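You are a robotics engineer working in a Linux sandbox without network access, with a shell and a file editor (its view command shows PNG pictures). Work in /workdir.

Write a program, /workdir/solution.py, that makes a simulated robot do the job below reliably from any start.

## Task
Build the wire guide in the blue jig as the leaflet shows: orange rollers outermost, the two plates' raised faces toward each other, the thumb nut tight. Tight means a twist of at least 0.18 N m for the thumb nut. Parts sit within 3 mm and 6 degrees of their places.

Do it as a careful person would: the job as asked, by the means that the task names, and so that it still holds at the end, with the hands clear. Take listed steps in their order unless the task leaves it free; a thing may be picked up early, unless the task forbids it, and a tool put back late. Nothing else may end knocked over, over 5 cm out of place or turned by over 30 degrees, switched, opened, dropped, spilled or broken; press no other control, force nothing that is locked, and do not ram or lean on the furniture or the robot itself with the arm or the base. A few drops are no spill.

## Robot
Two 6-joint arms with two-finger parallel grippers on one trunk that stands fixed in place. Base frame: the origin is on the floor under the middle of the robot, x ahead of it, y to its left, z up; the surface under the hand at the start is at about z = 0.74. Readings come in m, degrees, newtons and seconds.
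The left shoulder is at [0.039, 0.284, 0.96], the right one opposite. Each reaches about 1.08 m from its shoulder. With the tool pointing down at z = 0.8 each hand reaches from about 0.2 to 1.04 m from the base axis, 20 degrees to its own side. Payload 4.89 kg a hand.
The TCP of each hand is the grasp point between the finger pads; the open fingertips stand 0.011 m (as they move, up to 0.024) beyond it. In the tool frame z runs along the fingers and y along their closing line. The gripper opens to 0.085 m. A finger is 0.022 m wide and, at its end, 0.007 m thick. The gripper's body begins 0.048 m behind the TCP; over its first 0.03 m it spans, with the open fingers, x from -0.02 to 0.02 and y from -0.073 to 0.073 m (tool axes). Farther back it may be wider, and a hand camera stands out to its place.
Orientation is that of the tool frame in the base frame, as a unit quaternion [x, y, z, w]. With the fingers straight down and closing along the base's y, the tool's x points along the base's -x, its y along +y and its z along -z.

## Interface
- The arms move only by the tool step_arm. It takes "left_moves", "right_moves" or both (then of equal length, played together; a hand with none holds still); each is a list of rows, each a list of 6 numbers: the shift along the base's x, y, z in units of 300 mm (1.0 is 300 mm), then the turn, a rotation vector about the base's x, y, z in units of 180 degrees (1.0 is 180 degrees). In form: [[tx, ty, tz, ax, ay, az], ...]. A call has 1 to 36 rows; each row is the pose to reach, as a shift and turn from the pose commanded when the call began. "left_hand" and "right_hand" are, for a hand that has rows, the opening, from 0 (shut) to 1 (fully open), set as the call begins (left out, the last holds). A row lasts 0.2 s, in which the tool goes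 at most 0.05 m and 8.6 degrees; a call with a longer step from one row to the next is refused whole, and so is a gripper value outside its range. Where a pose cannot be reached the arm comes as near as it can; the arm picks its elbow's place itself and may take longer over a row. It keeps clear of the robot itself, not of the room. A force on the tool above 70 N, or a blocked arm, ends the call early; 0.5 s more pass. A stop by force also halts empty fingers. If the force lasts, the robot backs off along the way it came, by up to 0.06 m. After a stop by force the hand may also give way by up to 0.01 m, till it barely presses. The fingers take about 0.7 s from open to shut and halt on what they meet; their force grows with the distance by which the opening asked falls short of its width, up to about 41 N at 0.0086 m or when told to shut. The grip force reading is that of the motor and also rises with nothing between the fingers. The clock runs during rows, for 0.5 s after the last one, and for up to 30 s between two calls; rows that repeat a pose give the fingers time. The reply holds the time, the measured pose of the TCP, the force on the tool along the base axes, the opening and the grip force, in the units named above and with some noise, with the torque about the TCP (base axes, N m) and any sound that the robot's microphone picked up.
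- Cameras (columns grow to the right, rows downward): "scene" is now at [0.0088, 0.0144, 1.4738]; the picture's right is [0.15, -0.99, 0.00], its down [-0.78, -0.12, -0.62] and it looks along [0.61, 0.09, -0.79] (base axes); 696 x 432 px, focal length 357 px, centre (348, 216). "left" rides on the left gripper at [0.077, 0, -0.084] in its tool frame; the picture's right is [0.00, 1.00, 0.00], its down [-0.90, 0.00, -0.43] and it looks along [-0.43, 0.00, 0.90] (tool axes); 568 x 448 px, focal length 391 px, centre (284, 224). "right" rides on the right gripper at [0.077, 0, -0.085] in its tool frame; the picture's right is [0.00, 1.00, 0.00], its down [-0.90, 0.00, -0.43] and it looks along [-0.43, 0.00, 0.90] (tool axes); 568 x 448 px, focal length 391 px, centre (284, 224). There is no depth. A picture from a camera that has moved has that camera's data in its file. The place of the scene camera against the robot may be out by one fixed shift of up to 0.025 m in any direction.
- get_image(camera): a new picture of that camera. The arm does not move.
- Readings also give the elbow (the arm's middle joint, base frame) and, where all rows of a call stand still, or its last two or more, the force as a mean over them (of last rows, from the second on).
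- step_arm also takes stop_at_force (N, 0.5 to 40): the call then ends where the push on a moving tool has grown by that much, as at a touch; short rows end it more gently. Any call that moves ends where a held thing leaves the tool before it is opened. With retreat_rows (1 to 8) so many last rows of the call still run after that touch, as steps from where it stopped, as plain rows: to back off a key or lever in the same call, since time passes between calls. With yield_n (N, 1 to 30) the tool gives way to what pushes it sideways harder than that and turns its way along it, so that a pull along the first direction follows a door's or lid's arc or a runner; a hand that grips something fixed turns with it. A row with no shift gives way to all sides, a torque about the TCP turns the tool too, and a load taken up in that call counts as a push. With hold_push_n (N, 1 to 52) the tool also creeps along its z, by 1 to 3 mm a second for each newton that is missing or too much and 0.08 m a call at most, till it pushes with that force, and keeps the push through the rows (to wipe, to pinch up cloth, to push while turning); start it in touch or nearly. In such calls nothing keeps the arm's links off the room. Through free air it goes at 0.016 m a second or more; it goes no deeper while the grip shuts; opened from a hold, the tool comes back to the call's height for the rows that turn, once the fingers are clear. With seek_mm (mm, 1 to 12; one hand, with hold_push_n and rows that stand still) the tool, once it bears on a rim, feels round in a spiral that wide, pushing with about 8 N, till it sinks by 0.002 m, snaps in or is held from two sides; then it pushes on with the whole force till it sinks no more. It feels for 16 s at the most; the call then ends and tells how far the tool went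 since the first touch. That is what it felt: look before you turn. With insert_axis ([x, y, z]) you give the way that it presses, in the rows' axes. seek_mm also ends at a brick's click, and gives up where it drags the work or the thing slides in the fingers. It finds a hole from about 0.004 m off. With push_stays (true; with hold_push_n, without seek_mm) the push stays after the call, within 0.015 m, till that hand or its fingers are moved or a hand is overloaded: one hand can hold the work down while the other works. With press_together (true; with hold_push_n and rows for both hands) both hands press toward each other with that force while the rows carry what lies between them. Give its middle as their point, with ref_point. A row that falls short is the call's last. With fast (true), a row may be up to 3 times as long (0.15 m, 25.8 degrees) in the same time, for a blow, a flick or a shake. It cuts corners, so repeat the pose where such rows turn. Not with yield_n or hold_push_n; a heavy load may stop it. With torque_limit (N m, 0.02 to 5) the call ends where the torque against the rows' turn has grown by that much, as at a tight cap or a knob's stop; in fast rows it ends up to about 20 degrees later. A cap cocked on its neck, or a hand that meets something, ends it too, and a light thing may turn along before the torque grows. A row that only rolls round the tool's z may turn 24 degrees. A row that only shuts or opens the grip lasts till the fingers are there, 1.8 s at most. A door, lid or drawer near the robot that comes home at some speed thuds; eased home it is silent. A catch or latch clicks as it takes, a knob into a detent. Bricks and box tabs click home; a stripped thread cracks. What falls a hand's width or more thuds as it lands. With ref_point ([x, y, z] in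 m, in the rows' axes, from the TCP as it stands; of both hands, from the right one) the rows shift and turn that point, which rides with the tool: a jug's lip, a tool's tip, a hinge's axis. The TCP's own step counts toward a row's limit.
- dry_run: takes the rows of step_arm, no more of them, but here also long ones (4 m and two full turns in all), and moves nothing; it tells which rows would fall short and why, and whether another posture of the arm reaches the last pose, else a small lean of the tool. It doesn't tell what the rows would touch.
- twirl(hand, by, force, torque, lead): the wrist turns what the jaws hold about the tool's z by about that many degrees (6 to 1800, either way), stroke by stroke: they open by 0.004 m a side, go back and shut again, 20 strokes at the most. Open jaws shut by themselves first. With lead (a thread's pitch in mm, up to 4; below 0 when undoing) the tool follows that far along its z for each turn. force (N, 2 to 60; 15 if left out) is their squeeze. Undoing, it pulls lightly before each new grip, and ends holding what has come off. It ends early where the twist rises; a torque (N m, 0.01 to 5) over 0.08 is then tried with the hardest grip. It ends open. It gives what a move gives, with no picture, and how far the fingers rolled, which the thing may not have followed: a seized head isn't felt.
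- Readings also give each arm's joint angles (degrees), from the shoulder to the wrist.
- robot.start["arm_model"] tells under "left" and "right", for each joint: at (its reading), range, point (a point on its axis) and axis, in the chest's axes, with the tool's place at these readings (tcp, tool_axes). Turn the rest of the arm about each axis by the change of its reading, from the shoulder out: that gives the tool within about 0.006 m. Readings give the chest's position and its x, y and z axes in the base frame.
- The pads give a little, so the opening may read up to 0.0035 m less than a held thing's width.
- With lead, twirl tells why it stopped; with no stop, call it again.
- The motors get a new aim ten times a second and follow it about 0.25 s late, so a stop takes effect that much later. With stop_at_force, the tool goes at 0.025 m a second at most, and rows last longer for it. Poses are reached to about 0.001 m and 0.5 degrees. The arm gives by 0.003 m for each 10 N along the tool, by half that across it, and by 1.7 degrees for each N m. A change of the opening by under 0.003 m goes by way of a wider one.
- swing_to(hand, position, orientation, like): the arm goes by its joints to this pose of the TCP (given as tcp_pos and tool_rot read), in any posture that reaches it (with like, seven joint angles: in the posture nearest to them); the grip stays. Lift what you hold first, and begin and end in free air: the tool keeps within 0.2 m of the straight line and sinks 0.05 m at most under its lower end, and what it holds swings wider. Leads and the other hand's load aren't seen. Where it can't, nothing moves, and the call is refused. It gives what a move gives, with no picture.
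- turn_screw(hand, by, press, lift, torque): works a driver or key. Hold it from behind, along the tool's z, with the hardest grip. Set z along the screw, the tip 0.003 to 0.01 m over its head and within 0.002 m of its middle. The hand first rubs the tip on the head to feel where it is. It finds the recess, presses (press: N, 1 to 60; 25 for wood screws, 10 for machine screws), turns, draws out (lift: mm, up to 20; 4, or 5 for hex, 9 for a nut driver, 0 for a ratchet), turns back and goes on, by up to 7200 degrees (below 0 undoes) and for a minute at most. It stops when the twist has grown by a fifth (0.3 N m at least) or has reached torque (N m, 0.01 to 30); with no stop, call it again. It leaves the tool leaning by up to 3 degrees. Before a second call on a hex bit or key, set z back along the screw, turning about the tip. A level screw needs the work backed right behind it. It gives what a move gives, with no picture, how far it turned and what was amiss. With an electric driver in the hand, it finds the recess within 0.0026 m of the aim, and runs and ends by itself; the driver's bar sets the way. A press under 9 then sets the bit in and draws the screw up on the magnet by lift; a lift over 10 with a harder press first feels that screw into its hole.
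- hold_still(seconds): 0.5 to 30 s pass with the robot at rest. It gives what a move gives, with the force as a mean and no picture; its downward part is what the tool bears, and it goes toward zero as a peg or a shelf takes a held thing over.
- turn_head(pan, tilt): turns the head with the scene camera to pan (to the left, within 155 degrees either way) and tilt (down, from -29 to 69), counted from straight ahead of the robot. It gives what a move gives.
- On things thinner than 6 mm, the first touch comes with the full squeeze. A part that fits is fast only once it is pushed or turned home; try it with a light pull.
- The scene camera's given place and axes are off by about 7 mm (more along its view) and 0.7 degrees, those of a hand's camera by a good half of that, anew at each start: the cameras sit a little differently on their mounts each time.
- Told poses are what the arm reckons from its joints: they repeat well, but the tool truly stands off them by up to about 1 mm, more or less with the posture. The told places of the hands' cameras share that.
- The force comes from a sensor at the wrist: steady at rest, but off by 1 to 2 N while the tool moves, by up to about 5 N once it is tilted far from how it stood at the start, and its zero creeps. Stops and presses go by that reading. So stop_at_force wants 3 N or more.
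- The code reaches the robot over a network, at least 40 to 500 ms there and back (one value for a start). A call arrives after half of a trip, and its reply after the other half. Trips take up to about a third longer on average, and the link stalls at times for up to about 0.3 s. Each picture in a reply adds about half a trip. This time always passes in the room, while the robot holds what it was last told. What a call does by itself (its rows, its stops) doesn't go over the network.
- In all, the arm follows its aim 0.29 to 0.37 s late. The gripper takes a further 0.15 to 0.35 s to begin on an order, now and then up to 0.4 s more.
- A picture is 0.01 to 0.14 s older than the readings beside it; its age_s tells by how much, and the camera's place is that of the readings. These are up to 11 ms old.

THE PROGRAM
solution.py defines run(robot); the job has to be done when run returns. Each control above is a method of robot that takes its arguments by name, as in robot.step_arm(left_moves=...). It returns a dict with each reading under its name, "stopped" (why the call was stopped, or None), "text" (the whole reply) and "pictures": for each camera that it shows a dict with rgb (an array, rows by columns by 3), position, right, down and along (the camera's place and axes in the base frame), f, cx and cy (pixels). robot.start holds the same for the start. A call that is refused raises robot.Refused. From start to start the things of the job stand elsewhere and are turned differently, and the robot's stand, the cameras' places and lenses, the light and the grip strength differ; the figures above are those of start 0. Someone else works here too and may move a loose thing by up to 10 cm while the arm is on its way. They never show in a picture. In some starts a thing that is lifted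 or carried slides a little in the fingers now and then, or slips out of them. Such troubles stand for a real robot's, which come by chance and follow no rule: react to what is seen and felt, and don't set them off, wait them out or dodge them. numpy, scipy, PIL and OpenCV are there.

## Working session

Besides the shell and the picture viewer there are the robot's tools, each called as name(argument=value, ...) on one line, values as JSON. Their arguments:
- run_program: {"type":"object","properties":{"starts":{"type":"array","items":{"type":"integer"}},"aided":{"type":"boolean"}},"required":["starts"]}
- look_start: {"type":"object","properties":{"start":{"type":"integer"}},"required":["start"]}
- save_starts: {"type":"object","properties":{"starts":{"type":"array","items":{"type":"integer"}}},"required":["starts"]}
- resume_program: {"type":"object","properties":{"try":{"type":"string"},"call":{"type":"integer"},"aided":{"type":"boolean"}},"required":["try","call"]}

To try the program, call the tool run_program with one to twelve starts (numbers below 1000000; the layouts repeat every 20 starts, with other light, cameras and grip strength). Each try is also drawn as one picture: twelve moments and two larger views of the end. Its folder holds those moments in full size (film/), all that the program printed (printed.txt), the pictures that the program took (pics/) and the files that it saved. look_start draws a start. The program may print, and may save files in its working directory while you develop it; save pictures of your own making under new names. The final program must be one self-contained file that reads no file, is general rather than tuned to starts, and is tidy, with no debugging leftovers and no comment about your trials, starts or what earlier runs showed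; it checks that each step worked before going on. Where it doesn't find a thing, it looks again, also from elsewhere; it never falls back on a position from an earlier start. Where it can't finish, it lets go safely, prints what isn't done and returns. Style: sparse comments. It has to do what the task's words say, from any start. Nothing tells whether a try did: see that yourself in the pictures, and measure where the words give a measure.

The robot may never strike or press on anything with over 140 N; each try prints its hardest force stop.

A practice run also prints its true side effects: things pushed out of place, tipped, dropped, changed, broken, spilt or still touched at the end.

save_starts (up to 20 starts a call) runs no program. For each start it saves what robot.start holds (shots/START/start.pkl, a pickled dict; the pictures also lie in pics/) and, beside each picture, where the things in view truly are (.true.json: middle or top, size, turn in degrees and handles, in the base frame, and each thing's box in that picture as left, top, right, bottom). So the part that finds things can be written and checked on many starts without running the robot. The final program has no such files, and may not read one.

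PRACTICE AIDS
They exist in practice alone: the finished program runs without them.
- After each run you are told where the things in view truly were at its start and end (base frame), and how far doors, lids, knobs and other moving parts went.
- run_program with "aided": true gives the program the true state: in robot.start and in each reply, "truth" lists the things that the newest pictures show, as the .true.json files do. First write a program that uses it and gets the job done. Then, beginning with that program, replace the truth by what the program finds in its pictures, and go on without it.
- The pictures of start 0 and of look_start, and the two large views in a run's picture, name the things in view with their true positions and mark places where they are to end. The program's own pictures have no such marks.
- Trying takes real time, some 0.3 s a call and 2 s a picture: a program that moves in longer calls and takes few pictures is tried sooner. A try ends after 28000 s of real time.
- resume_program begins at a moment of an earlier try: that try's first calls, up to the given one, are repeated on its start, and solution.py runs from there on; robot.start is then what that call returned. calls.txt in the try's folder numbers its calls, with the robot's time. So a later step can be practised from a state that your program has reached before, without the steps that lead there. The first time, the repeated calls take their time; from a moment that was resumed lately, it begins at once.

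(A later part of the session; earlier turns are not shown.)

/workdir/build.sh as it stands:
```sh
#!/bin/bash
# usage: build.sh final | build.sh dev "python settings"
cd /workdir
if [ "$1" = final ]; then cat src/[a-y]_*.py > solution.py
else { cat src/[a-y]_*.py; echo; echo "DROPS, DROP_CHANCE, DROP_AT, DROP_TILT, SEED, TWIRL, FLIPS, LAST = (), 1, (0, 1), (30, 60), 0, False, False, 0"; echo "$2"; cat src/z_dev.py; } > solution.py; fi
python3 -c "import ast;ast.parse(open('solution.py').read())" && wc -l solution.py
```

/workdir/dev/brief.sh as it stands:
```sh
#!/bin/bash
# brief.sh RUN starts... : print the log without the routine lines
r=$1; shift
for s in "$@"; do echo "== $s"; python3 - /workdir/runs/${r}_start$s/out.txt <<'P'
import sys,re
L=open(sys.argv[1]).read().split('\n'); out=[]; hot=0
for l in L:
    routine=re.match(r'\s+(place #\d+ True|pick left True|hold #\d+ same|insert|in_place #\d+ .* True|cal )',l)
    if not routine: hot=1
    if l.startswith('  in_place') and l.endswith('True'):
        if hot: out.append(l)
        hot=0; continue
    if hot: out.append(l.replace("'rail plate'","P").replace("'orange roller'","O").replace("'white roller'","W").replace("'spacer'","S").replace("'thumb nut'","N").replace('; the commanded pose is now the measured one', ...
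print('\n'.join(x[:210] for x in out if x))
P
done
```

```bash
cd /workdir; dev/brief.sh 018 18 8 19 15 | grep -v "survey #11\|examine.*rail plate"
```

```text
== 18
  place #12 True bolt [ 0.735 -0.021  0.784] tilt 0/0 err [-1.4 -0.   0.5]
  pick left True yaw -16 lean 0 slack 14 width 4.4
  DROP bolt 0.84 [0.747 0.183 0.813] 17
Looking again: dropped on purpose.
  survey #19 False [-40, 0, 40, 80, 'rail plate? [0.751 0.418 0.746]', 'rail plate? [0.576 0.321 0.746]', 'orange roller? [0.7   0.042 0.752]', 'orange roller? [0.661 0.164 0.752]', S, 'thumb nut? [0.839 0.137 
  in_place #20 bolt False
  examine #24 bolt [0.814 0.191 0.756] bolt [0.816 0.192 0.755] tilt 116/116 err [-0.5 -0.6  0.2]
  place #25 True bolt [0.816 0.192 0.755] tilt 116/116 err [-1.3 -0.6  0.2]
  pick left True yaw -3 lean 0 slack 14 width 4.4
  set down left at [0.601 0.077 0.817] yaw 120 lean 26
  examine #29 bolt [0.6  0.08 0.75] bolt [0.6   0.081 0.744] tilt 93/94 err [-1.6 -0.7  0.4]
  place #30 True bolt [0.602 0.081 0.744] tilt 93/94 err [-0.5 -1.2 -0.1]
  pick left True yaw -59 lean 28 slack 14 width 4.4
  set down left at [0.599 0.057 0.821] yaw -92 lean -66
  place #31 True bolt [0.6   0.079 0.771] tilt 0/0 err [-0.8 -0.7  0. ]
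  pick left True yaw -1 lean -0 slack 14 width 4.4
  hold #32 same bolt [0.76  0.219 0.81 ] tilt 0/0 err [ 0.  -0.6 -0.1]
  insert bolt: short -0.2 side [-0.3  0. ] t=187 real=281
  in_place #34 bolt True
  place #43 True rail plate [0.575 0.323 0.746] tilt 0/0 err [-0.6 -1.2  0.1]
  pick left True yaw 19 lean 0 slack 14 width 31.2
  hold #44 SLID [ 0.1 -0.   4. ] rail plate [0.759 0.18  0.837] tilt 1/0 err [-1.  -1.4  0.3]
  insert lower plate: short -0.4 side [ 0.2 -0.3] t=256 real=375
  in_place #45 lower plate True
Stopped: enough. Not done: pin 3, pin 2, pin 1, roller 4, roller 3, roller 2, roller 1, spacer, upper plate, thumb nut, tightening.
== 8
  place #12 True bolt [0.776 0.081 0.784] tilt 0/0 err [ 0.2 -0.   0.7]
  pick left True yaw -89 lean 0 slack 14 width 4.6
  DROP bolt 0.91 [0.708 0.255 0.815] 15
Looking again: dropped on purpose.
  survey #19 False [-40, 0, 40, 80, 'rail plate? [0.56  0.232 0.746]', 'rail plate? [0.668 0.459 0.746]', O, O, S, N, W, W]
  in_place #20 bolt False
  examine #24 bolt [0.701 0.258 0.786] bolt [0.701 0.256 0.787] tilt 0/0 err [-0.1  0.2  0.5]
  place #25 True bolt [0.701 0.256 0.788] tilt 0/0 err [-0.2 -0.   0.5]
  pick left True yaw -7 lean 0 slack 14 width 4.6
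  hold #26 same bolt [0.71  0.271 0.81 ] tilt 0/0 err [ 0.1  0.6 -0.2]
  insert bolt: short -0.0 side [1.1 0.2] t=152 real=225
  in_place #28 bolt True
  place #37 True rail plate [0.558 0.231 0.746] tilt 0/0 err [-0.1 -0.1 -0.1]
  pick left True yaw -20 lean 0 slack 14 width 30.8
  hold #38 same rail plate [0.71  0.23  0.841] tilt 0/1 err [-0.   0.3  0.4]
  insert lower plate: short -0.1 side [0.3 0. ] t=236 real=332
  in_place #39 lower plate True
  DROP pin 4 0.53 [0.738 0.12  0.828] 16
Looking again: dropped on purpose.
  survey #47 False [0, 40, 80, 'rail plate? [0.668 0.459 0.746]', 'orange roller? [0.728 0.077 0.752]', 'orange roller? [0.718 0.01  0.752]', S, N, W, W]
  in_place #48 pin 4 False
  examine #52 axle pin [0.744 0.104 0.754] axle pin [0.743 0.1   0.744] tilt 90/90 err [ 0.1  0.3 -0.1]
Looking again: something has been put beside the axle pin.
  survey #69 True [0, 40, 80, 'rail plate? [0.668 0.459 0.746]', O, O, S, 'thumb nut? [0.797 0.266 0.748]', W, W]
  in_place #70 pin 4 False
  examine #74 axle pin [0.743 0.101 0.746] axle pin [0.744 0.1   0.744] tilt 90/90 err [ 0.6  0.3 -0.1]
  place #75 True axle pin [0.743 0.101 0.744] tilt 90/90 err [ 0.5  0.6 -0.1]
  pick left True yaw -49 lean 0 slack 14 width 7.6
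  set down left at [0.6   0.02  0.815] yaw -120 lean -0
  examine #79 axle pin [0.6   0.02  0.744] axle pin [0.6   0.021 0.744] tilt 90/90 err [-0.1 -0.3 -0.1]
  place #80 True axle pin [0.6   0.021 0.744] tilt 90/90 err [-0.1 -0.2 -0.1]
  pick left True yaw -120 lean 28 slack 14 width 8.0
    > stopped in row 2 (left hand): it sank and bears again, or is held from two sides ['the left tool went since the first touch: [0.0028, 0.0024, -0.0155]']
  set down left at [0.758 0.031 0.831] yaw -148 lean -62
  place #81 True axle pin [0.777 0.043 0.77 ] tilt 0/180 err [ 0.2 -0.4  0.5]
  pick left True yaw -47 lean 0 slack 14 width 8.0
  hold #82 same axle pin [0.711 0.175 0.815] tilt 0/180 err [ 0.1 -0.7  0.7]
  insert pin 4: short 0.2 side [-0.  -0.1] t=554 real=721
  in_place #84 pin 4 True
Stopped: enough. Not done: pin 3, pin 2, pin 1, roller 4, roller 3, roller 2, roller 1, spacer, upper plate, thumb nut, tightening.
== 19
  place #12 True bolt [ 0.756 -0.045  0.783] tilt 0/0 err [-0.5  0.2  0.4]
  pick left True yaw -83 lean 0 slack 14 width 4.3
  DROP bolt 0.71 [0.676 0.114 0.824] 23
Looking again: dropped on purpose.
  survey #19 False [-40, 0, 40, 80, 'rail plate? [0.504 0.256 0.746]', 'rail plate? [0.756 0.365 0.746]', O, O, S, N, W, W]
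  in_place #20 bolt False
  examine #24 bolt [0.727 0.119 0.755] bolt [0.723 0.122 0.744] tilt 93/94 err [ 0.5 -0.3  0.3]
  place #25 True bolt [0.723 0.121 0.744] tilt 93/94 err [ 0.1 -0.6  0.4]
  pick left True yaw 112 lean 28 slack 5 width 4.3
    > stopped in row 8 (left hand): the held thing left the tool []
Looking again: the bolt slipped out.
  survey #41 True [-40, 0, 40, 80, 'rail plate? [0.504 0.256 0.746]', 'rail plate? [0.755 0.365 0.746]', O, O, S, N, W, W]
  in_place #42 bolt False
  examine #46 bolt [0.766 0.153 0.744] bolt [0.765 0.153 0.744] tilt 93/94 err [-0.5 -0.1  0.3]
  place #47 True bolt [0.766 0.153 0.744] tilt 93/94 err [-0.3 -0.2  0.2]
  pick left True yaw 64 lean 28 slack 5 width 4.3
  set down left at [0.641 0.37  0.822] yaw 63 lean -66
  place #48 True bolt [0.63  0.35  0.771] tilt 0/0 err [-0.1 -0.   0.4]
  pick left True yaw -27 lean -0 slack 14 width 4.3
  hold #49 same bolt [0.66  0.171 0.81 ] tilt 0/0 err [ 0.  -0.3  0. ]
  insert bolt: short -1.0 side [ 1.1 -0.2] t=261 real=365
  in_place #51 bolt True
  place #60 True rail plate [0.504 0.256 0.746] tilt 0/0 err [-0.1  0.3 -0.1]
  pick left True yaw -7 lean 0 slack 14 width 30.8
  hold #61 same rail plate [0.66 0.13 0.84] tilt 0/0 err [ 0.4  0.2 -0.6]
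  insert lower plate: short -0.3 side [-0.1 -0. ] t=334 real=472
  in_place #62 lower plate True
  DROP pin 4 0.37 [ 0.721 -0.02   0.826] 15
Looking again: dropped on purpose.
  survey #70 False [0, 40, 80, 'rail plate? [0.756 0.365 0.746]', O, O, S, N, W, W]
  in_place #71 pin 4 False
  examine #75 axle pin [ 0.677 -0.04   0.744] axle pin [ 0.676 -0.041  0.744] tilt 90/90 err [ 0.3  0.4 -0.1]
  place #76 True axle pin [ 0.676 -0.041  0.744] tilt 90/90 err [ 0.1  0.3 -0.1]
  pick left True yaw -80 lean 28 slack 14 width 8.2
  set down left at [ 0.74  -0.098  0.83 ] yaw -146 lean -62
  place #77 True axle pin [ 0.76  -0.085  0.769] tilt 0/0 err [0.3 0.5 0.4]
  pick left True yaw -47 lean 0 slack 14 width 8.2
  hold #78 same axle pin [0.66  0.075 0.815] tilt 0/1 err [ 0.3 -0.3 -0. ]
  insert pin 4: short -0.1 side [ 0.5 -0.4] t=456 real=635
  in_place #80 pin 4 True
Stopped: enough. Not done: pin 3, pin 2, pin 1, roller 4, roller 3, roller 2, roller 1, spacer, upper plate, thumb nut, tightening.
== 15
  place #12 True bolt [ 0.831 -0.07   0.783] tilt 0/0 err [-0.1  0.3  0.4]
  pick left True yaw -17 lean 10 slack 14 width 4.5
  DROP bolt 0.07 [ 0.819 -0.051  0.811] 5
Looking again: dropped on purpose.
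  survey #19 False [-40, 0, 40, 80, 'rail plate? [0.628 0.357 0.746]', 'rail plate? [0.548 0.235 0.746]', O, O, S, N, W, W]
  in_place #20 bolt False
  examine #24 bolt [ 0.753 -0.021  0.744] bolt [ 0.753 -0.022  0.748] tilt 101/94 err [-0.2 -0.4  3.9]
  place #25 False bolt [ 0.753 -0.022  0.748] tilt 101/94 err [-0.2 -0.4  3.9]
  pick left False yaw -105 lean 0 slack 14 width 77.2
  examine #29 bolt [ 0.753 -0.022  0.748] bolt [ 0.753 -0.022  0.744] tilt 94/94 err [-0.2 -0.1  0.3]
Looking again: something has been put beside the bolt.
  survey #46 True [-40, 0, 40, 80, 'rail plate? [0.547 0.235 0.746]', 'rail plate? [0.628 0.356 0.746]', O, O, S, N, W, W]
  in_place #47 bolt False
  examine #51 bolt [ 0.752 -0.021  0.745] bolt [ 0.753 -0.023  0.744] tilt 94/94 err [-0.  -0.8  0.3]
  place #52 True bolt [ 0.754 -0.018  0.744] tilt 94/94 err [0.8 3.9 0.1]
  pick left True yaw -104 lean 0 slack 14 width 63.3
  set down left at [0.57  0.02  0.809] yaw -120 lean 0
  examine #56 bolt [0.571 0.02  0.744] bolt [0.569 0.015 0.744] tilt 94/94 err [ 1.2 -0.8  0.5]
  place #57 True bolt [0.569 0.015 0.744] tilt 94/94 err [ 1.  -0.7  0.2]
  pick left True yaw -31 lean 28 slack 14 width 4.5
  set down left at [0.592 0.029 0.824] yaw 22 lean -66
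  place #58 True bolt [0.571 0.02  0.771] tilt 0/0 err [ 0.1 -0.2  0.1]
  pick left True yaw -71 lean 0 slack 14 width 4.5
  hold #59 same bolt [0.71  0.171 0.809] tilt 0/0 err [ 0.2 -0.4  0. ]
  insert bolt: short -0.6 side [1.  0.3] t=326 real=445
  in_place #61 bolt True
  place #70 True rail plate [0.547 0.235 0.746] tilt 0/0 err [-0.3  0.2 -0. ]
  pick left True yaw -89 lean 0 slack 14 width 30.7
  hold #71 same rail plate [0.71  0.13  0.841] tilt 0/0 err [ 0.1 -0.3  0.2]
  insert lower plate: short -0.4 side [ 0.5 -0.3] t=401 real=554
  in_place #72 lower plate True
  DROP pin 4 0.87 [0.724 0.054 0.828] 8
Looking again: dropped on purpose.
  survey #80 False [0, 40, 80, 'rail plate? [0.628 0.357 0.746]', O, O, S, N, W, W]
  in_place #81 pin 4 False
  examine #85 axle pin [0.772 0.019 0.76 ] axle pin [0.767 0.027 0.744] tilt 90/90 err [-0.1 -0.4 -0.1]
  place #86 True axle pin [0.767 0.027 0.744] tilt 90/90 err [-0.4 -0.3 -0.1]
  pick left True yaw -60 lean 0 slack 14 width 7.5
  set down left at [0.578 0.019 0.814] yaw 0 lean 0
  examine #90 axle pin [0.57  0.019 0.744] axle pin [0.571 0.019 0.744] tilt 90/90 err [-0.3 -0.8 -0.1]
  place #91 True axle pin [0.571 0.019 0.744] tilt 90/90 err [-0.3 -0.8 -0.1]
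  pick left True yaw 0 lean 28 slack 14 width 7.5
  set down left at [ 0.825 -0.086  0.831] yaw 75 lean -62
  place #92 True axle pin [ 0.819 -0.108  0.769] tilt 0/0 err [-0.3  0.3  0.1]
  pick left True yaw -47 lean 10 slack 14 width 7.5
  hold #93 same axle pin [0.71  0.075 0.815] tilt 0/0 err [-0.1  0.6  0.1]
  insert pin 4: short -0.0 side [ 0.6 -0.1] t=561 real=739
  in_place #95 pin 4 True
Stopped: enough. Not done: pin 3, pin 2, pin 1, roller 4, roller 3, roller 2, roller 1, spacer, upper plate, thumb nut, tightening.
```

```bash
cd /workdir; ./build.sh dev "DROPS=('roller','spacer','thumb','lower','upper'); DROP_CHANCE=0.4; DROP_AT=(0,1); DROP_TILT=(0,30); SEED=2; TWIRL=True"
```

```text
1484 solution.py
```

run_program(starts=[1,2,3,4,6,7,9,12,14,17], aided=true)

```text
start 1: the program ran to its end; ended at 933 s after 455 calls; force stops 0; side effects: none; picture: runs/019_start1/film.png
truly, at the start (base frame, m): square head bolt middle [0.735, -0.077, 0.783], turned -79.0 degrees; rail plate middle [0.573, 0.284, 0.746], turned 103.0 degrees; rail plate middle [0.684, 0.357, 0.746], turned -110.0 degrees; axle pin middle [0.742, -0.117, 0.769], turned -79.0 degrees; orange roller middle [0.82, -0.231, 0.752], turned -74.0 degrees; axle pin middle [0.749, -0.156, 0.769], turned -79.0 degrees; white roller middle [0.504, -0.143, 0.752], turned 103.0 degrees; axle pin middle [0.757, -0.195, 0.769], turned -79.0 degrees; white roller middle [0.676, -0.149, 0.752], turned -110.0 degrees; axle pin middle [0.764, -0.235, 0.769], turned -79.0 degrees; orange roller middle [0.782, 0.185, 0.752], turned -47.0 degrees; spacer middle [0.556, 0.146, 0.753], turned -18.0 degrees; thumb nut middle [0.449, 0.041, 0.748], turned -165.0 degrees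; axle stand middle [0.749, -0.156, 0.75], turned -79.0 degrees; leaflet middle [0.941, 0.054, 0.873], turned -86.0 degrees
truly, at the end (base frame, m): rail plate middle [0.66, 0.08, 0.762], turned -90.0 degrees; rail plate middle [0.66, 0.08, 0.8], turned -90.0 degrees; axle pin middle [0.66, 0.046, 0.781], turned -125.0 degrees; axle pin middle [0.66, 0.068, 0.781], turned -128.0 degrees; axle pin middle [0.66, 0.088, 0.781], turned -127.0 degrees; spacer middle [0.66, 0.12, 0.781], turned 4.0 degrees; thumb nut middle [0.66, 0.121, 0.814], turned 98.0 degrees
The wire guide is built and the thumb nut is tight.

start 2: the program ran to its end; ended at 817 s after 456 calls; force stops 0; side effects: none; picture: runs/019_start2/film.png
truly, at the start (base frame, m): square head bolt middle [0.774, -0.028, 0.783], turned -96.0 degrees; rail plate middle [0.555, 0.306, 0.746], turned 98.0 degrees; rail plate middle [0.774, 0.44, 0.746], turned -109.0 degrees; axle pin middle [0.77, -0.068, 0.769], turned -96.0 degrees; orange roller middle [0.857, -0.144, 0.752], turned 67.0 degrees; axle pin middle [0.767, -0.108, 0.769], turned -96.0 degrees; white roller middle [0.604, 0.182, 0.752], turned -161.0 degrees; axle pin middle [0.763, -0.148, 0.769], turned -96.0 degrees; white roller middle [0.515, -0.024, 0.752], turned -36.0 degrees; axle pin middle [0.759, -0.188, 0.769], turned -96.0 degrees; orange roller middle [0.647, 0.053, 0.752], turned -99.0 degrees; spacer middle [0.697, 0.019, 0.753], turned 85.0 degrees; thumb nut middle [0.665, -0.104, 0.748], turned -67.0 degrees; axle stand middle [0.767, -0.108, 0.75], turned -96.0 degrees
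truly, at the end (base frame, m): rail plate middle [0.71, 0.18, 0.762], turned -90.0 degrees; rail plate middle [0.71, 0.18, 0.8], turned -90.0 degrees; orange roller middle [0.71, 0.188, 0.78], turned -8.0 degrees; white roller middle [0.71, 0.146, 0.78], turned -27.0 degrees; orange roller middle [0.71, 0.125, 0.78], turned -117.0 degrees; spacer middle [0.71, 0.221, 0.781], turned 160.0 degrees; thumb nut middle [0.71, 0.221, 0.814], turned -177.0 degrees
The wire guide is built and the thumb nut is tight.

start 3: the program ran to its end; ended at 838 s after 401 calls; force stops 0; side effects: none; picture: runs/019_start3/film.png
truly, at the start (base frame, m): square head bolt middle [0.696, 0.086, 0.783], turned -85.0 degrees; rail plate middle [0.455, 0.172, 0.746], turned 169.0 degrees; rail plate middle [0.536, 0.449, 0.746], turned -83.0 degrees; axle pin middle [0.699, 0.046, 0.769], turned -85.0 degrees; orange roller middle [0.501, -0.057, 0.752], turned -175.0 degrees; axle pin middle [0.702, 0.006, 0.769], turned -85.0 degrees; white roller middle [0.809, -0.13, 0.752], turned 68.0 degrees; axle pin middle [0.706, -0.034, 0.769], turned -85.0 degrees; white roller middle [0.482, -0.007, 0.752], turned 41.0 degrees; axle pin middle [0.709, -0.074, 0.769], turned -85.0 degrees; orange roller middle [0.585, 0.052, 0.752], turned 5.0 degrees; spacer middle [0.586, -0.116, 0.753], turned 110.0 degrees; thumb nut middle [0.693, 0.156, 0.748], turned -17.0 degrees; axle stand middle [0.702, 0.006, 0.75], turned -85.0 degrees; leaflet middle [0.859, 0.127, 0.873], turned -88.0 degrees
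truly, at the end (base frame, m): rail plate middle [0.61, 0.23, 0.762], turned -90.0 degrees; rail plate middle [0.61, 0.229, 0.8], turned -90.0 degrees; axle pin middle [0.61, 0.238, 0.781], turned -132.0 degrees; spacer middle [0.61, 0.271, 0.781], turned -111.0 degrees; thumb nut middle [0.61, 0.271, 0.814], turned -116.0 degrees
The wire guide is built and the thumb nut is tight.

start 4: the program ran to its end; ended at 893 s after 447 calls; force stops 0; side effects: none; picture: runs/019_start4/film.png
truly, at the start (base frame, m): rail plate middle [0.594, 0.39, 0.746], turned 154.0 degrees; rail plate middle [0.768, 0.42, 0.746], turned -90.0 degrees; orange roller middle [0.666, 0.297, 0.752], turned 1.0 degrees; axle pin middle [0.764, -0.095, 0.769], turned -89.0 degrees; white roller middle [0.845, 0.262, 0.752], turned 143.0 degrees; axle pin middle [0.764, -0.135, 0.769], turned -89.0 degrees; white roller middle [0.681, 0.238, 0.752], turned 141.0 degrees; axle pin middle [0.765, -0.175, 0.769], turned -89.0 degrees; orange roller middle [0.864, 0.139, 0.752], turned 148.0 degrees; spacer middle [0.642, 0.109, 0.753], turned -64.0 degrees; thumb nut middle [0.581, -0.144, 0.748], turned 99.0 degrees; axle stand middle [0.764, -0.095, 0.75], turned -89.0 degrees
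truly, at the end (base frame, m): rail plate middle [0.76, 0.18, 0.762], turned -90.0 degrees; rail plate middle [0.76, 0.18, 0.8], turned -90.0 degrees; axle pin middle [0.76, 0.188, 0.781], turned -132.0 degrees; spacer middle [0.76, 0.221, 0.781], turned -105.0 degrees; thumb nut middle [0.76, 0.221, 0.814], turned -3.0 degrees
The wire guide is built and the thumb nut is tight.

start 6: the program ran to its end; ended at 910 s after 501 calls; force stops 0; side effects: none; picture: runs/019_start6/film.png
truly, at the start (base frame, m): rail plate middle [0.536, 0.234, 0.746], turned -88.0 degrees; rail plate middle [0.778, 0.353, 0.746], turned -78.0 degrees; orange roller middle [0.581, -0.119, 0.752], turned -139.0 degrees; axle pin middle [0.734, 0.013, 0.769], turned -120.0 degrees; white roller middle [0.779, 0.194, 0.752], turned -137.0 degrees; axle pin middle [0.714, -0.022, 0.769], turned -120.0 degrees; white roller middle [0.433, 0.139, 0.752], turned 70.0 degrees; axle pin middle [0.694, -0.057, 0.769], turned -120.0 degrees; orange roller middle [0.507, 0.018, 0.752], turned 19.0 degrees; spacer middle [0.687, -0.122, 0.753], turned 24.0 degrees; thumb nut middle [0.465, -0.041, 0.748], turned -67.0 degrees; axle stand middle [0.734, 0.013, 0.75], turned -120.0 degrees; leaflet middle [0.947, 0.13, 0.873], turned -85.0 degrees
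truly, at the end (base frame, m): rail plate middle [0.66, 0.18, 0.762], turned -90.0 degrees; rail plate middle [0.66, 0.18, 0.8], turned -90.0 degrees; axle pin middle [0.66, 0.188, 0.781], turned -168.0 degrees; spacer middle [0.66, 0.221, 0.781], turned 86.0 degrees; thumb nut middle [0.66, 0.221, 0.814], turned -1.0 degrees
The wire guide is built and the thumb nut is tight.

start 7: the program ran to its end; ended at 936 s after 529 calls; force stops 0; side effects: none; picture: runs/019_start7/film.png
truly, at the start (base frame, m): square head bolt middle [0.68, 0.065, 0.783], turned -90.0 degrees; rail plate middle [0.457, 0.232, 0.746], turned 49.0 degrees; rail plate middle [0.692, 0.465, 0.746], turned -90.0 degrees; orange roller middle [0.561, -0.078, 0.752], turned 43.0 degrees; white roller middle [0.477, 0.054, 0.752], turned 130.0 degrees; white roller middle [0.626, -0.058, 0.752], turned 131.0 degrees; axle pin middle [0.68, -0.095, 0.769], turned -90.0 degrees; orange roller middle [0.73, -0.082, 0.752], turned 84.0 degrees; spacer middle [0.574, 0.06, 0.753], turned -13.0 degrees; thumb nut middle [0.839, -0.027, 0.748], turned 164.0 degrees; axle stand middle [0.68, -0.015, 0.75], turned -90.0 degrees; leaflet middle [0.853, 0.233, 0.873], turned -82.0 degrees
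truly, at the end (base frame, m): rail plate middle [0.61, 0.23, 0.762], turned -90.0 degrees; rail plate middle [0.61, 0.23, 0.8], turned -90.0 degrees; axle pin middle [0.61, 0.196, 0.781], turned -132.0 degrees; axle pin middle [0.61, 0.218, 0.781], turned -133.0 degrees; axle pin middle [0.61, 0.238, 0.781], turned -133.0 degrees; spacer middle [0.61, 0.27, 0.781], turned 57.0 degrees; thumb nut middle [0.61, 0.27, 0.814], turned -44.0 degrees
The wire guide is built and the thumb nut is tight.

start 9: the program ran to its end; ended at 903 s after 448 calls; force stops 0; side effects: none; picture: runs/019_start9/film.png
truly, at the start (base frame, m): rail plate middle [0.549, 0.31, 0.746], turned -70.0 degrees; rail plate middle [0.672, 0.438, 0.746], turned -129.0 degrees; axle pin middle [0.838, -0.005, 0.769], turned -89.0 degrees; orange roller middle [0.883, -0.014, 0.752], turned 171.0 degrees; white roller middle [0.846, 0.22, 0.752], turned 51.0 degrees; axle pin middle [0.839, -0.085, 0.769], turned -89.0 degrees; white roller middle [0.685, 0.285, 0.752], turned 128.0 degrees; axle pin middle [0.839, -0.125, 0.769], turned -89.0 degrees; orange roller middle [0.667, 0.141, 0.752], turned -84.0 degrees; spacer middle [0.848, 0.275, 0.753], turned -99.0 degrees; thumb nut middle [0.685, 0.098, 0.748], turned 169.0 degrees; axle stand middle [0.839, -0.045, 0.75], turned -89.0 degrees
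truly, at the end (base frame, m): rail plate middle [0.76, 0.23, 0.762], turned -90.0 degrees; rail plate middle [0.76, 0.23, 0.8], turned -90.0 degrees; axle pin middle [0.76, 0.238, 0.781], turned -132.0 degrees; spacer middle [0.76, 0.27, 0.781], turned -144.0 degrees; thumb nut middle [0.76, 0.271, 0.814], turned 68.0 degrees
The wire guide is built and the thumb nut is tight.

start 12: the program ran to its end; ended at 716 s after 338 calls; force stops 0; side effects: none; picture: runs/019_start12/film.png
truly, at the start (base frame, m): square head bolt middle [0.645, -0.008, 0.783], turned -91.0 degrees; rail plate middle [0.468, 0.316, 0.746], turned -78.0 degrees; rail plate middle [0.574, 0.33, 0.746], turned -80.0 degrees; orange roller middle [0.729, 0.177, 0.752], turned -68.0 degrees; axle pin middle [0.644, -0.088, 0.769], turned -91.0 degrees; white roller middle [0.478, 0.03, 0.752], turned 108.0 degrees; axle pin middle [0.643, -0.128, 0.769], turned -91.0 degrees; white roller middle [0.716, 0.041, 0.752], turned 140.0 degrees; axle pin middle [0.643, -0.168, 0.769], turned -91.0 degrees; orange roller middle [0.372, -0.06, 0.752], turned -57.0 degrees; spacer middle [0.434, 0.002, 0.753], turned -153.0 degrees; thumb nut middle [0.808, -0.234, 0.748], turned -136.0 degrees; leaflet middle [0.862, 0.046, 0.873], turned -92.0 degrees; axle stand middle [0.644, -0.088, 0.75], turned -91.0 degrees
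truly, at the end (base frame, m): rail plate middle [0.61, 0.13, 0.762], turned -90.0 degrees; rail plate middle [0.61, 0.13, 0.8], turned -90.0 degrees; axle pin middle [0.61, 0.096, 0.781], turned -137.0 degrees; axle pin middle [0.61, 0.118, 0.781], turned -138.0 degrees; axle pin middle [0.61, 0.138, 0.781], turned -138.0 degrees; spacer middle [0.61, 0.171, 0.781], turned 163.0 degrees; thumb nut middle [0.61, 0.171, 0.814], turned 104.0 degrees
The wire guide is built and the thumb nut is tight.

start 14: the program ran to its end; ended at 1077 s after 587 calls; force stops 0; side effects: none; picture: runs/019_start14/film.png
truly, at the start (base frame, m): square head bolt middle [0.757, 0.047, 0.783], turned -71.0 degrees; rail plate middle [0.594, 0.39, 0.746], turned -34.0 degrees; rail plate middle [0.807, 0.37, 0.746], turned -106.0 degrees; axle pin middle [0.77, 0.009, 0.769], turned -71.0 degrees; orange roller middle [0.558, 0.29, 0.752], turned -117.0 degrees; axle pin middle [0.783, -0.029, 0.769], turned -71.0 degrees; white roller middle [0.595, -0.065, 0.752], turned -61.0 degrees; axle pin middle [0.796, -0.067, 0.769], turned -71.0 degrees; white roller middle [0.826, 0.109, 0.752], turned -168.0 degrees; axle pin middle [0.809, -0.104, 0.769], turned -71.0 degrees; orange roller middle [0.611, 0.017, 0.752], turned -83.0 degrees; spacer middle [0.682, -0.02, 0.753], turned 31.0 degrees; thumb nut middle [0.557, 0.218, 0.748], turned 137.0 degrees; leaflet middle [0.996, 0.11, 0.873], turned -84.0 degrees; axle stand middle [0.783, -0.029, 0.75], turned -71.0 degrees
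truly, at the end (base frame, m): rail plate middle [0.71, 0.18, 0.762], turned -90.0 degrees; rail plate middle [0.71, 0.18, 0.8], turned -90.0 degrees; axle pin middle [0.71, 0.188, 0.781], turned -112.0 degrees; spacer middle [0.71, 0.221, 0.781], turned -15.0 degrees; thumb nut middle [0.71, 0.22, 0.814], turned -10.0 degrees
The wire guide is built and the thumb nut is tight.

start 17: the program ran to its end; ended at 989 s after 566 calls; force stops 0; side effects: none; picture: runs/019_start17/film.png
truly, at the start (base frame, m): square head bolt middle [0.731, -0.071, 0.783], turned -91.0 degrees; rail plate middle [0.84, 0.356, 0.746], turned -91.0 degrees; rail plate middle [0.706, 0.35, 0.746], turned -119.0 degrees; axle pin middle [0.73, -0.111, 0.769], turned -91.0 degrees; orange roller middle [0.828, -0.189, 0.752], turned 10.0 degrees; axle pin middle [0.729, -0.151, 0.769], turned -91.0 degrees; white roller middle [0.879, -0.214, 0.752], turned -94.0 degrees; axle pin middle [0.728, -0.191, 0.769], turned -91.0 degrees; white roller middle [0.877, 0.021, 0.752], turned 180.0 degrees; axle pin middle [0.728, -0.231, 0.769], turned -91.0 degrees; orange roller middle [0.784, -0.176, 0.752], turned -131.0 degrees; spacer middle [0.606, 0.155, 0.753], turned 133.0 degrees; thumb nut middle [0.653, -0.044, 0.748], turned 60.0 degrees; leaflet middle [1.019, 0.127, 0.873], turned -91.0 degrees; axle stand middle [0.729, -0.151, 0.75], turned -91.0 degrees
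truly, at the end (base frame, m): rail plate middle [0.76, 0.08, 0.762], turned -90.0 degrees; rail plate middle [0.76, 0.08, 0.8], turned -90.0 degrees; axle pin middle [0.76, 0.088, 0.781], turned -138.0 degrees; spacer middle [0.76, 0.12, 0.781], turned 34.0 degrees; thumb nut middle [0.76, 0.12, 0.814], turned -46.0 degrees
The wire guide is built and the thumb nut is tight.
```

```bash
cd /workdir; dev/brief.sh 019 1 2 3 4 6 7 9 12 14 17 | grep -v "survey #11\|examine.*rail plate.*tilt \(0/0\|180/180\)\|^  hold.*same\|^  place.*True\|^  pick left True.*lean -\?0 slack 14\|in_place.*True" | cut -c1-170
```

```text
== 1
  insert bolt: short -0.7 side [0.7 0.1] t=69 real=87
  insert lower plate: short -0.4 side [ 0.3 -0.6] t=149 real=221
  DROP roller 3 0.36 [ 0.669 -0.074  0.844] 11
    > None ['heard: thud']
Looking again: dropped on purpose.
  survey #53 False ['rail plate? [0.684 0.356 0.746]', O, 'spacer? [0.556 0.146 0.753]', N, W, 'white roller? [ 0.655 -0.041  0.752]']
  examine #57 white roller [ 0.655 -0.041  0.752] white roller [ 0.658 -0.044  0.749] tilt 90/90 err [-0.4  0.2 -0. ]
  pick left True yaw 74 lean 28 slack 14 width 18.0
  set down left at [ 0.647 -0.091  0.817] yaw 28 lean -62
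  insert roller 3: short 0.0 side [ 0.7 -0.1] t=409 real=551
  set down left at [ 0.625 -0.126  0.821] yaw -40 lean 24
  DROP roller 1 0.88 [0.656 0.069 0.845] 26
Looking again: dropped on purpose.
  survey #73 False ['rail plate? [0.684 0.355 0.746]', 'orange roller? [0.561 0.103 0.752]', S, N]
  examine #77 orange roller [0.561 0.103 0.752] orange roller [0.562 0.11  0.749] tilt 90/90 err [-0.  -0.1 -0. ]
  pick left True yaw -80 lean 28 slack 14 width 18.0
  set down left at [0.538 0.032 0.815] yaw -97 lean -62
  insert roller 1: short 0.2 side [-0.   0.4] t=565 real=748
  DROP spacer 0.07 [0.56  0.149 0.864] 22
    > None ['heard: thud']
Looking again: dropped on purpose.
  survey #89 False ['rail plate? [0.684 0.356 0.746]', 'spacer? [0.508 0.168 0.753]', N]
  examine #93 spacer [0.508 0.168 0.753] spacer [0.509 0.166 0.753] tilt 90/90 err [-0.1 -0.1  0.9]
  pick left True yaw -12 lean 28 slack 14 width 26.0
  set down left at [0.524 0.178 0.815] yaw 31 lean -62
  insert spacer: short -0.2 side [-0.2 -0. ] t=674 real=884
  insert upper plate: short -0.1 side [ 0.3 -0.5] t=725 real=966
    > None ['fingers rolled: 1020.0', 'strokes: 7']
    > None ['fingers rolled: 900.0', 'strokes: 6']
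    > the twist at the wrist rose to the torque asked for ['fingers rolled: 301.0', 'strokes: 4']
The wire guide is built and the thumb nut is tight.
== 2
    > stopped in row 2 (left hand): it sank and bears again, or is held from two sides ['the left tool went since the first touch: [0.0002, -0.0003, -0.0052]']
  insert bolt: short 0.1 side [0.2 0. ] t=58 real=77
  insert lower plate: short -0.4 side [0.  0.2] t=126 real=197
  DROP roller 3 0.55 [0.662 0.164 0.852] 6
Looking again: dropped on purpose.
  survey #54 False ['rail plate? [0.774 0.439 0.746]', O, S, N, W, 'white roller? [0.58  0.371 0.752]']
  examine #58 white roller [0.58  0.371 0.752] white roller [0.587 0.365 0.749] tilt 90/90 err [-0.   0.2 -0. ]
  pick left True yaw -61 lean 28 slack 14 width 18.0
  set down left at [0.605 0.364 0.814] yaw -74 lean -62
  insert roller 3: short -0.3 side [-0.1  0.4] t=344 real=469
  set down left at [ 0.595 -0.038  0.822] yaw -20 lean 24
  DROP roller 1 0.4 [0.643 0.058 0.841] 13
    > None ['heard: thud']
Looking again: dropped on purpose.
  survey #74 False ['rail plate? [0.774 0.44  0.746]', 'orange roller? [0.622 0.113 0.752]', S, N]
  examine #78 orange roller [0.622 0.113 0.752] orange roller [0.628 0.109 0.749] tilt 90/90 err [ 0.   0.5 -0. ]
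  pick left True yaw -51 lean 28 slack 14 width 18.0
  set down left at [0.57  0.092 0.814] yaw -91 lean -62
  insert roller 1: short 0.2 side [-0.3  0.5] t=478 real=633
  DROP spacer 0.11 [0.696 0.047 0.85 ] 23
    > None ['heard: thud']
Looking again: dropped on purpose.
  survey #90 False ['rail plate? [0.774 0.44  0.746]', 'spacer? [0.632 0.039 0.753]', N]
  examine #94 spacer [0.632 0.039 0.753] spacer [0.633 0.04  0.753] tilt 90/90 err [ 0.2 -0.2  0.9]
  pick left True yaw -50 lean 28 slack 14 width 26.0
  set down left at [0.598 0.006 0.815] yaw -97 lean -62
  insert spacer: short 0.1 side [-0.2 -0.3] t=572 real=753
  insert upper plate: short -0.6 side [-0.  -0.5] t=616 real=827
    > None ['fingers rolled: 1010.0', 'strokes: 7']
    > None ['fingers rolled: 910.0', 'strokes: 6']
    > the twist at the wrist rose to the torque asked for ['fingers rolled: 269.0', 'strokes: 4']
The wire guide is built and the thumb nut is tight.
== 3
  insert bolt: short -0.2 side [ 0.3 -0. ] t=68 real=88
  insert lower plate: short -0.2 side [0.  0.4] t=146 real=208
  hold #40 SLID [ 0.  -0.   1.8] axle pin [0.61  0.238 0.814] tilt 0/0 err [-0.  -0.1 -0.7]
  insert pin 1: short -0.8 side [ 0.4 -0.2] t=261 real=349
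  set down left at [ 0.598 -0.011  0.82 ] yaw 20 lean 12
  insert roller 2: short -0.1 side [ 0.3 -0. ] t=367 real=474
  DROP roller 1 0.31 [0.531 0.04  0.845] 23
Looking again: dropped on purpose.
  survey #60 False ['rail plate? [0.536 0.45  0.746]', 'orange roller? [0.55  0.034 0.752]', S, N]
  examine #64 orange roller [0.55  0.034 0.752] orange roller [0.549 0.037 0.749] tilt 90/90 err [ 0.6  0.  -0. ]
  pick left True yaw -54 lean 28 slack 14 width 18.0
  set down left at [0.537 0.031 0.814] yaw -97 lean -62
  insert roller 1: short -0.0 side [-0.1  0. ] t=474 real=599
  DROP spacer 0.46 [0.596 0.064 0.863] 8
    > None ['heard: thud']
Looking again: dropped on purpose.
  survey #76 False ['rail plate? [0.536 0.451 0.746]', 'spacer? [0.556 0.075 0.753]', N]
  examine #80 spacer [0.556 0.075 0.753] spacer [0.557 0.07  0.753] tilt 90/90 err [0.9 0.3 0.9]
  pick left True yaw 25 lean 28 slack 14 width 26.0
  set down left at [0.554 0.056 0.814] yaw 22 lean -62
  insert spacer: short -0.2 side [ 0.4 -0.2] t=583 real=731
  insert upper plate: short -0.4 side [ 0.  -0.3] t=632 real=811
    > None ['fingers rolled: 1010.0', 'strokes: 7']
    > None ['fingers rolled: 900.0', 'strokes: 6']
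    > the twist at the wrist rose to the torque asked for ['fingers rolled: 281.0', 'strokes: 4']
The wire guide is built and the thumb nut is tight.
== 4
  insert bolt: short 0.4 side [0.3 0. ] t=66 real=87
  DROP lower plate 0.09 [0.608 0.372 0.842] 3
    > None ['heard: thud']
Looking again: dropped on purpose.
  survey #33 False [-40, 0, 40, 80, 'rail plate? [0.631 0.347 0.746]', 'rail plate? [0.769 0.42  0.746]', O, O, S, N, W, W]
  insert lower plate: short 0.2 side [ 0.1 -0. ] t=228 real=334
  DROP roller 4 0.98 [0.761 0.132 0.854] 22
Looking again: dropped on purpose.
  survey #68 False ['rail plate? [0.769 0.42  0.746]', O, 'orange roller? [0.861 0.177 0.752]', S, N, W, W]
  examine #72 orange roller [0.861 0.177 0.752] orange roller [0.86  0.182 0.749] tilt 90/90 err [ 0.3 -0.5 -0. ]
  pick left True yaw -108 lean 28 slack 14 width 17.9
  set down left at [0.653 0.004 0.815] yaw -114 lean -62
  insert roller 4: short 0.1 side [ 0.1 -0.1] t=452 real=610
  DROP roller 2 0.05 [0.837 0.259 0.847] 9
    > None ['heard: thud']
Looking again: dropped on purpose.
  survey #87 False ['rail plate? [0.769 0.42  0.746]', O, S, N, 'white roller? [0.827 0.344 0.752]']
  examine #91 white roller [0.827 0.344 0.752] white roller [0.83  0.344 0.749] tilt 90/90 err [-0.3 -0.3 -0. ]
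  pick left True yaw -5 lean 28 slack 14 width 17.9
  set down left at [0.671 0.364 0.815] yaw 53 lean -62
  insert roller 2: short -0.1 side [-0.1 -0.2] t=585 real=775
  insert upper plate: short -0.5 side [-0.1 -0.7] t=683 real=929
    > None ['fingers rolled: 1010.0', 'strokes: 7']
    > None ['fingers rolled: 910.0', 'strokes: 6']
    > the twist at the wrist rose to the torque asked for ['fingers rolled: 276.0', 'strokes: 4']
The wire guide is built and the thumb nut is tight.
== 6
  insert bolt: short 0.0 side [ 0.5 -0. ] t=56 real=80
  insert lower plate: short 0.1 side [ 0.1 -0.1] t=120 real=201
  examine #46 orange roller [ 0.58  -0.119  0.752] orange roller [ 0.582 -0.119  0.752] tilt 180/0 err [0.7 0.5 0. ]
  DROP roller 4 0.98 [0.659 0.132 0.858] 29
Looking again: dropped on purpose.
  survey #54 False ['rail plate? [0.78  0.351 0.746]', O, 'orange roller? [0.638 0.127 0.752]', S, N, W, W]
  examine #58 orange roller [0.638 0.127 0.752] orange roller [0.63  0.129 0.769] tilt 91/90 err [ 0.3  0.6 -0. ]
  pick left True yaw -5 lean 28 slack 14 width 18.0
  set down left at [0.549 0.156 0.814] yaw 59 lean -61
  insert roller 4: short -0.0 side [-0.1  0.1] t=338 real=490
  DROP spacer 0.68 [0.669 0.115 0.858] 7
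Looking again: dropped on purpose.
  survey #79 False ['rail plate? [0.78  0.351 0.746]', 'spacer? [0.74  0.1   0.753]', N]
  examine #83 spacer [0.74  0.1   0.753] spacer [0.743 0.101 0.753] tilt 90/90 err [0.5 0.5 0.9]
    > stopped in row 15 (left hand): the held thing left the tool []
Looking again: the spacer slipped out.
  survey #100 True ['rail plate? [0.778 0.352 0.746]', 'spacer? [0.696 0.053 0.753]', N]
  examine #104 spacer [0.696 0.053 0.753] spacer [0.696 0.054 0.753] tilt 0/180 err [1.  0.8 0. ]
  insert spacer: short -0.1 side [0.7 0.1] t=584 real=853
  insert upper plate: short -0.3 side [-0.2 -0.1] t=628 real=934
  DROP thumb nut 0.22 [0.506 0.027 0.851] 29
    > None ['heard: thud']
Looking again: dropped on purpose.
  survey #122 False ['thumb nut? [0.463 0.052 0.748]']
  examine #126 thumb nut [0.463 0.052 0.748] thumb nut [0.464 0.056 0.753] tilt 90/90 err [1.  0.2 0.5]
  in_place #128 thumb nut False
  pick left True yaw 35 lean 28 slack 14 width 26.6
  set down left at [0.46  0.062 0.813] yaw 47 lean -62
  insert thumb nut: short -0.1 side [-0.3  0. ] t=727 real=1095
    > None ['fingers rolled: 1010.0', 'strokes: 7']
    > None ['fingers rolled: 910.0', 'strokes: 6']
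    > the twist at the wrist rose to the torque asked for ['fingers rolled: 267.0', 'strokes: 4']
The wire guide is built and the thumb nut is tight.
== 7
  insert bolt: short -2.7 side [0.9 0.1] t=60 real=77
  insert lower plate: short 1.2 side [ 0.5 -0.1] t=132 real=206
  in_place #41 pin 1 False
Looking again: the pin 1 is not seen in its place.
  survey #48 False ['rail plate? [0.691 0.466 0.746]', O, 'orange roller? [ 0.561 -0.077  0.752]', 'spacer? [0.573 0.062 0.753]', N, W, W]
  examine #54 orange roller [ 0.561 -0.077  0.752] orange roller [ 0.561 -0.078  0.752] tilt 180/0 err [ 0.3 -0.2  0. ]
  DROP roller 4 0.09 [ 0.566 -0.054  0.857] 1
    > None ['heard: thud']
Looking again: dropped on purpose.
  survey #71 True ['rail plate? [0.692 0.466 0.746]', O, O, 'spacer? [0.575 0.061 0.753]', N, W, 'white roller? [0.476 0.055 0.752]']
  insert roller 4: short -0.5 side [-0.3  0.7] t=370 real=503
  examine #78 white roller [0.476 0.055 0.752] white roller [0.477 0.054 0.752] tilt 180/0 err [-0.2 -0.2  0. ]
  insert roller 3: short -0.4 side [ 0.7 -0.4] t=406 real=551
  DROP roller 2 0.73 [0.614 0.146 0.857] 5
Looking again: dropped on purpose.
  survey #89 False ['rail plate? [0.691 0.466 0.746]', O, 'spacer? [0.573 0.062 0.753]', N, 'white roller? [0.597 0.093 0.752]']
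  examine #93 white roller [0.597 0.093 0.752] white roller [0.603 0.087 0.749] tilt 90/90 err [-0.3  0.6 -0. ]
  pick left True yaw -65 lean 28 slack 8 width 18.0
  set down left at [0.476 0.057 0.815] yaw -99 lean -62
  insert roller 2: short 0.1 side [ 0.1 -0.1] t=502 real=677
  examine #104 spacer [0.573 0.062 0.753] spacer [0.574 0.06  0.753] tilt 180/0 err [0.5 0.2 0. ]
  DROP spacer 0.02 [0.571 0.07  0.855] 20
    > None ['heard: thud']
Looking again: dropped on purpose.
  examine #116 spacer [0.491 0.087 0.753] spacer [0.493 0.087 0.753] tilt 90/90 err [ 0.3 -0.3  0.9]
  pick left True yaw -77 lean 28 slack 14 width 26.0
  set down left at [0.478 0.066 0.815] yaw -99 lean -62
  insert spacer: short 0.2 side [0.2 0.3] t=632 real=851
  DROP upper plate 0.03 [0.688 0.457 0.843] 178
Looking again: dropped on purpose.
  survey #132 False ['rail plate? [0.697 0.458 0.746]', N]
  insert upper plate: short -0.2 side [ 0.3 -0.1] t=730 real=1019
    > None ['fingers rolled: 1010.0', 'strokes: 7']
    > None ['fingers rolled: 900.0', 'strokes: 6']
    > the twist at the wrist rose to the torque asked for ['fingers rolled: 307.0', 'strokes: 4']
The wire guide is built and the thumb nut is tight.
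== 9
  insert bolt: short -0.4 side [0.6 0.1] t=67 real=82
  DROP lower plate 0.55 [0.667 0.267 0.844] 6
Looking again: dropped on purpose.
  survey #33 False [-40, 0, 40, 80, 'rail plate? [0.672 0.438 0.746]', 'rail plate? [0.671 0.271 0.746]', O, O, S, N, W, W]
  insert lower plate: short 0.1 side [-0.1  0.1] t=238 real=340
  DROP roller 4 0.0 [0.669 0.142 0.853] 1
    > None ['heard: thud']
Looking again: dropped on purpose.
  survey #68 False ['rail plate? [0.673 0.438 0.746]', O, 'orange roller? [0.548 0.137 0.752]', S, N, W, W]
  examine #72 orange roller [0.548 0.137 0.752] orange roller [0.546 0.134 0.749] tilt 90/90 err [ 0.5  0.4 -0. ]
  pick left True yaw 5 lean 28 slack 14 width 18.2
  set down left at [0.556 0.149 0.816] yaw 30 lean -62
  insert roller 4: short -0.1 side [0.3 0.6] t=458 real=597
  set down left at [ 0.717 -0.008  0.821] yaw -20 lean 12
  insert roller 1: short 0.0 side [-0.  -0.7] t=559 real=718
  DROP upper plate 0.16 [0.687 0.403 0.843] 180
    > None ['heard: thud']
Looking again: dropped on purpose.
  survey #101 False ['rail plate? [0.69  0.409 0.746]', N]
  insert upper plate: short -0.7 side [ 0.2 -0. ] t=697 real=923
    > None ['fingers rolled: 1000.0', 'strokes: 7']
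    > None ['fingers rolled: 910.0', 'strokes: 6']
    > the twist at the wrist rose to the torque asked for ['fingers rolled: 278.0', 'strokes: 4']
The wire guide is built and the thumb nut is tight.
== 12
  insert bolt: short -0.5 side [1.4 0.5] t=65 real=83
  insert lower plate: short -0.2 side [0.5 0.2] t=136 real=206
  DROP roller 1 0.28 [0.436 0.001 0.848] 22
Looking again: dropped on purpose.
  survey #59 False ['rail plate? [0.574 0.33  0.746]', 'orange roller? [ 0.448 -0.001  0.752]', S, N]
  examine #63 orange roller [ 0.448 -0.001  0.752] orange roller [0.435 0.005 0.777] tilt 180/0 err [-0.4 -0.3 -0.7]
  insert roller 1: short -0.5 side [ 0.6 -0.5] t=410 real=557
  insert upper plate: short -0.3 side [ 0.3 -0.2] t=484 real=657
  set down left at [ 0.536 -0.218  0.82 ] yaw -20 lean 24
  insert thumb nut: short 0.3 side [0.5 0.1] t=529 real=713
    > None ['fingers rolled: 1010.0', 'strokes: 7']
    > None ['fingers rolled: 910.0', 'strokes: 6']
    > the twist at the wrist rose to the torque asked for ['fingers rolled: 303.0', 'strokes: 4']
The wire guide is built and the thumb nut is tight.
== 14
  insert bolt: short -0.0 side [0.2 0.1] t=62 real=77
  DROP lower plate 0.33 [0.631 0.321 0.859] 5
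Looking again: dropped on purpose.
  survey #33 False [-40, 0, 40, 80, 'rail plate? [0.616 0.3   0.746]', 'rail plate? [0.807 0.369 0.746]', O, O, S, N, W, W]
Looking again: the rail plate slipped out.
  survey #60 True [-40, 0, 40, 80, 'rail plate? [0.807 0.369 0.746]', 'rail plate? [0.616 0.3   0.746]', O, O, S, N, W, W]
  insert lower plate: short -0.5 side [-0.1  0.2] t=348 real=491
  DROP roller 3 0.93 [0.718 0.151 0.857] 28
Looking again: dropped on purpose.
  survey #98 False ['rail plate? [0.808 0.369 0.746]', O, S, N, W, 'white roller? [0.751 0.172 0.752]']
  examine #102 white roller [0.751 0.172 0.752] white roller [0.742 0.175 0.768] tilt 89/90 err [ 0.   0.2 -0.6]
  set down left at [0.574 0.117 0.814] yaw 60 lean 0
  examine #107 white roller [0.57  0.11  0.749] white roller [0.57  0.11  0.749] tilt 90/90 err [-0.8  0.3 -0. ]
  pick left True yaw -30 lean 28 slack 14 width 18.0
  set down left at [0.57  0.091 0.814] yaw -91 lean -62
  insert roller 3: short -0.1 side [ 0.3 -0.7] t=626 real=848
  DROP roller 2 0.43 [0.644 0.037 0.86 ] 0
    > None ['heard: thud']
Looking again: dropped on purpose.
  insert roller 2: short -0.1 side [ 0.8 -0.3] t=687 real=943
  insert upper plate: short -0.3 side [ 0.4 -0.6] t=779 real=1099
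  DROP thumb nut 0.41 [0.618 0.221 0.85 ] 7
    > None ['heard: thud']
Looking again: dropped on purpose.
  survey #143 False [N]
  in_place #145 thumb nut False
  pick left True yaw -50 lean 28 slack 14 width 25.8
  set down left at [0.575 0.27  0.813] yaw -74 lean -62
  examine #150 thumb nut [0.57  0.29  0.753] thumb nut [0.567 0.289 0.753] tilt 90/90 err [-0.2 -0.7  0.5]
  pick left True yaw -74 lean 28 slack 14 width 26.9
  set down left at [0.575 0.275 0.815] yaw -74 lean -62
  insert thumb nut: short -0.1 side [ 0.5 -0.1] t=899 real=1270
    > None ['fingers rolled: 1010.0', 'strokes: 7']
    > None ['fingers rolled: 900.0', 'strokes: 6']
    > the twist at the wrist rose to the torque asked for ['fingers rolled: 282.0', 'strokes: 4']
The wire guide is built and the thumb nut is tight.
== 17
  insert bolt: short -0.2 side [ 0.5 -0.1] t=56 real=74
  DROP lower plate 0.11 [0.832 0.328 0.843] 4
    > None ['heard: thud']
Looking again: dropped on purpose.
  survey #33 False [-40, 0, 40, 80, 'rail plate? [0.832 0.331 0.746]', 'rail plate? [0.706 0.351 0.746]', O, O, 'spacer? [0.607 0.156 0.753]', N, W, W]
  insert lower plate: short -0.3 side [-0.2  0.1] t=205 real=308
    > stopped in row 2 (left hand): it sank and bears again, or is held from two sides ['the left tool went since the first touch: [-0.0025, 0.0001, -0.0001]']
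  insert pin 3: short 0.1 side [-1. -0.] t=260 real=386
  set down left at [ 0.628 -0.127  0.821] yaw -40 lean 12
  insert roller 4: short -0.1 side [-0.2 -0.1] t=354 real=509
  set down left at [0.628 0.052 0.82 ] yaw -40 lean 12
  insert roller 3: short 0.3 side [ 0.3 -0.6] t=396 real=559
  take right True 17.5 of 18.0 at [ 0.879 -0.215  0.769]
  pick right True yaw 42 lean 0 slack 14 width 17.5
  set down right at [ 0.63  -0.13   0.819] yaw 40 lean 0
  insert roller 2: short -0.1 side [-0.2 -0.3] t=461 real=641
  set down left at [ 0.626 -0.126  0.822] yaw -39 lean 24
  insert roller 1: short 0.0 side [ 0.5 -0.4] t=502 real=691
  examine #85 spacer [0.607 0.156 0.753] spacer [0.606 0.155 0.753] tilt 0/0 err [-0.1  0.1  0. ]
  DROP spacer 0.78 [0.724 0.133 0.867] 20
Looking again: dropped on purpose.
  survey #93 False ['rail plate? [0.706 0.35  0.746]', 'spacer? [0.735 0.268 0.753]', N]
  examine #97 spacer [0.735 0.268 0.753] spacer [0.741 0.264 0.753] tilt 90/90 err [ 0.6 -0.1  0.9]
  pick left True yaw -116 lean 28 slack 14 width 25.9
  set down left at [0.622 0.187 0.814] yaw -121 lean -62
  insert spacer: short 0.3 side [ 0.8 -0.4] t=610 real=842
  DROP upper plate 0.93 [0.757 0.099 0.843] 177
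Looking again: dropped on purpose.
  place #118 False rail plate [0.654 0.101 0.746] tilt 180/180 err [ 52.9 -46.6   0. ]
  pick left False yaw -80 lean 0 slack 14 width 52.1
  hold #128 SLID [-0.4  0.   0.8] rail plate [0.76  0.078 0.84 ] tilt 179/180 err [-0.2 -0.6 -0.8]
  insert upper plate: short -1.0 side [ 0.7 -0. ] t=752 real=1097
Looking again: the thumb nut slipped out.
  survey #137 False [N]
  in_place #139 thumb nut False
  insert thumb nut: short -0.8 side [-0.3  0.1] t=808 real=1185
    > None ['fingers rolled: 1020.0', 'strokes: 7']
    > None ['fingers rolled: 900.0', 'strokes: 6']
    > the twist at the wrist rose to the torque asked for ['fingers rolled: 279.0', 'strokes: 4']
The wire guide is built and the thumb nut is tight.
```

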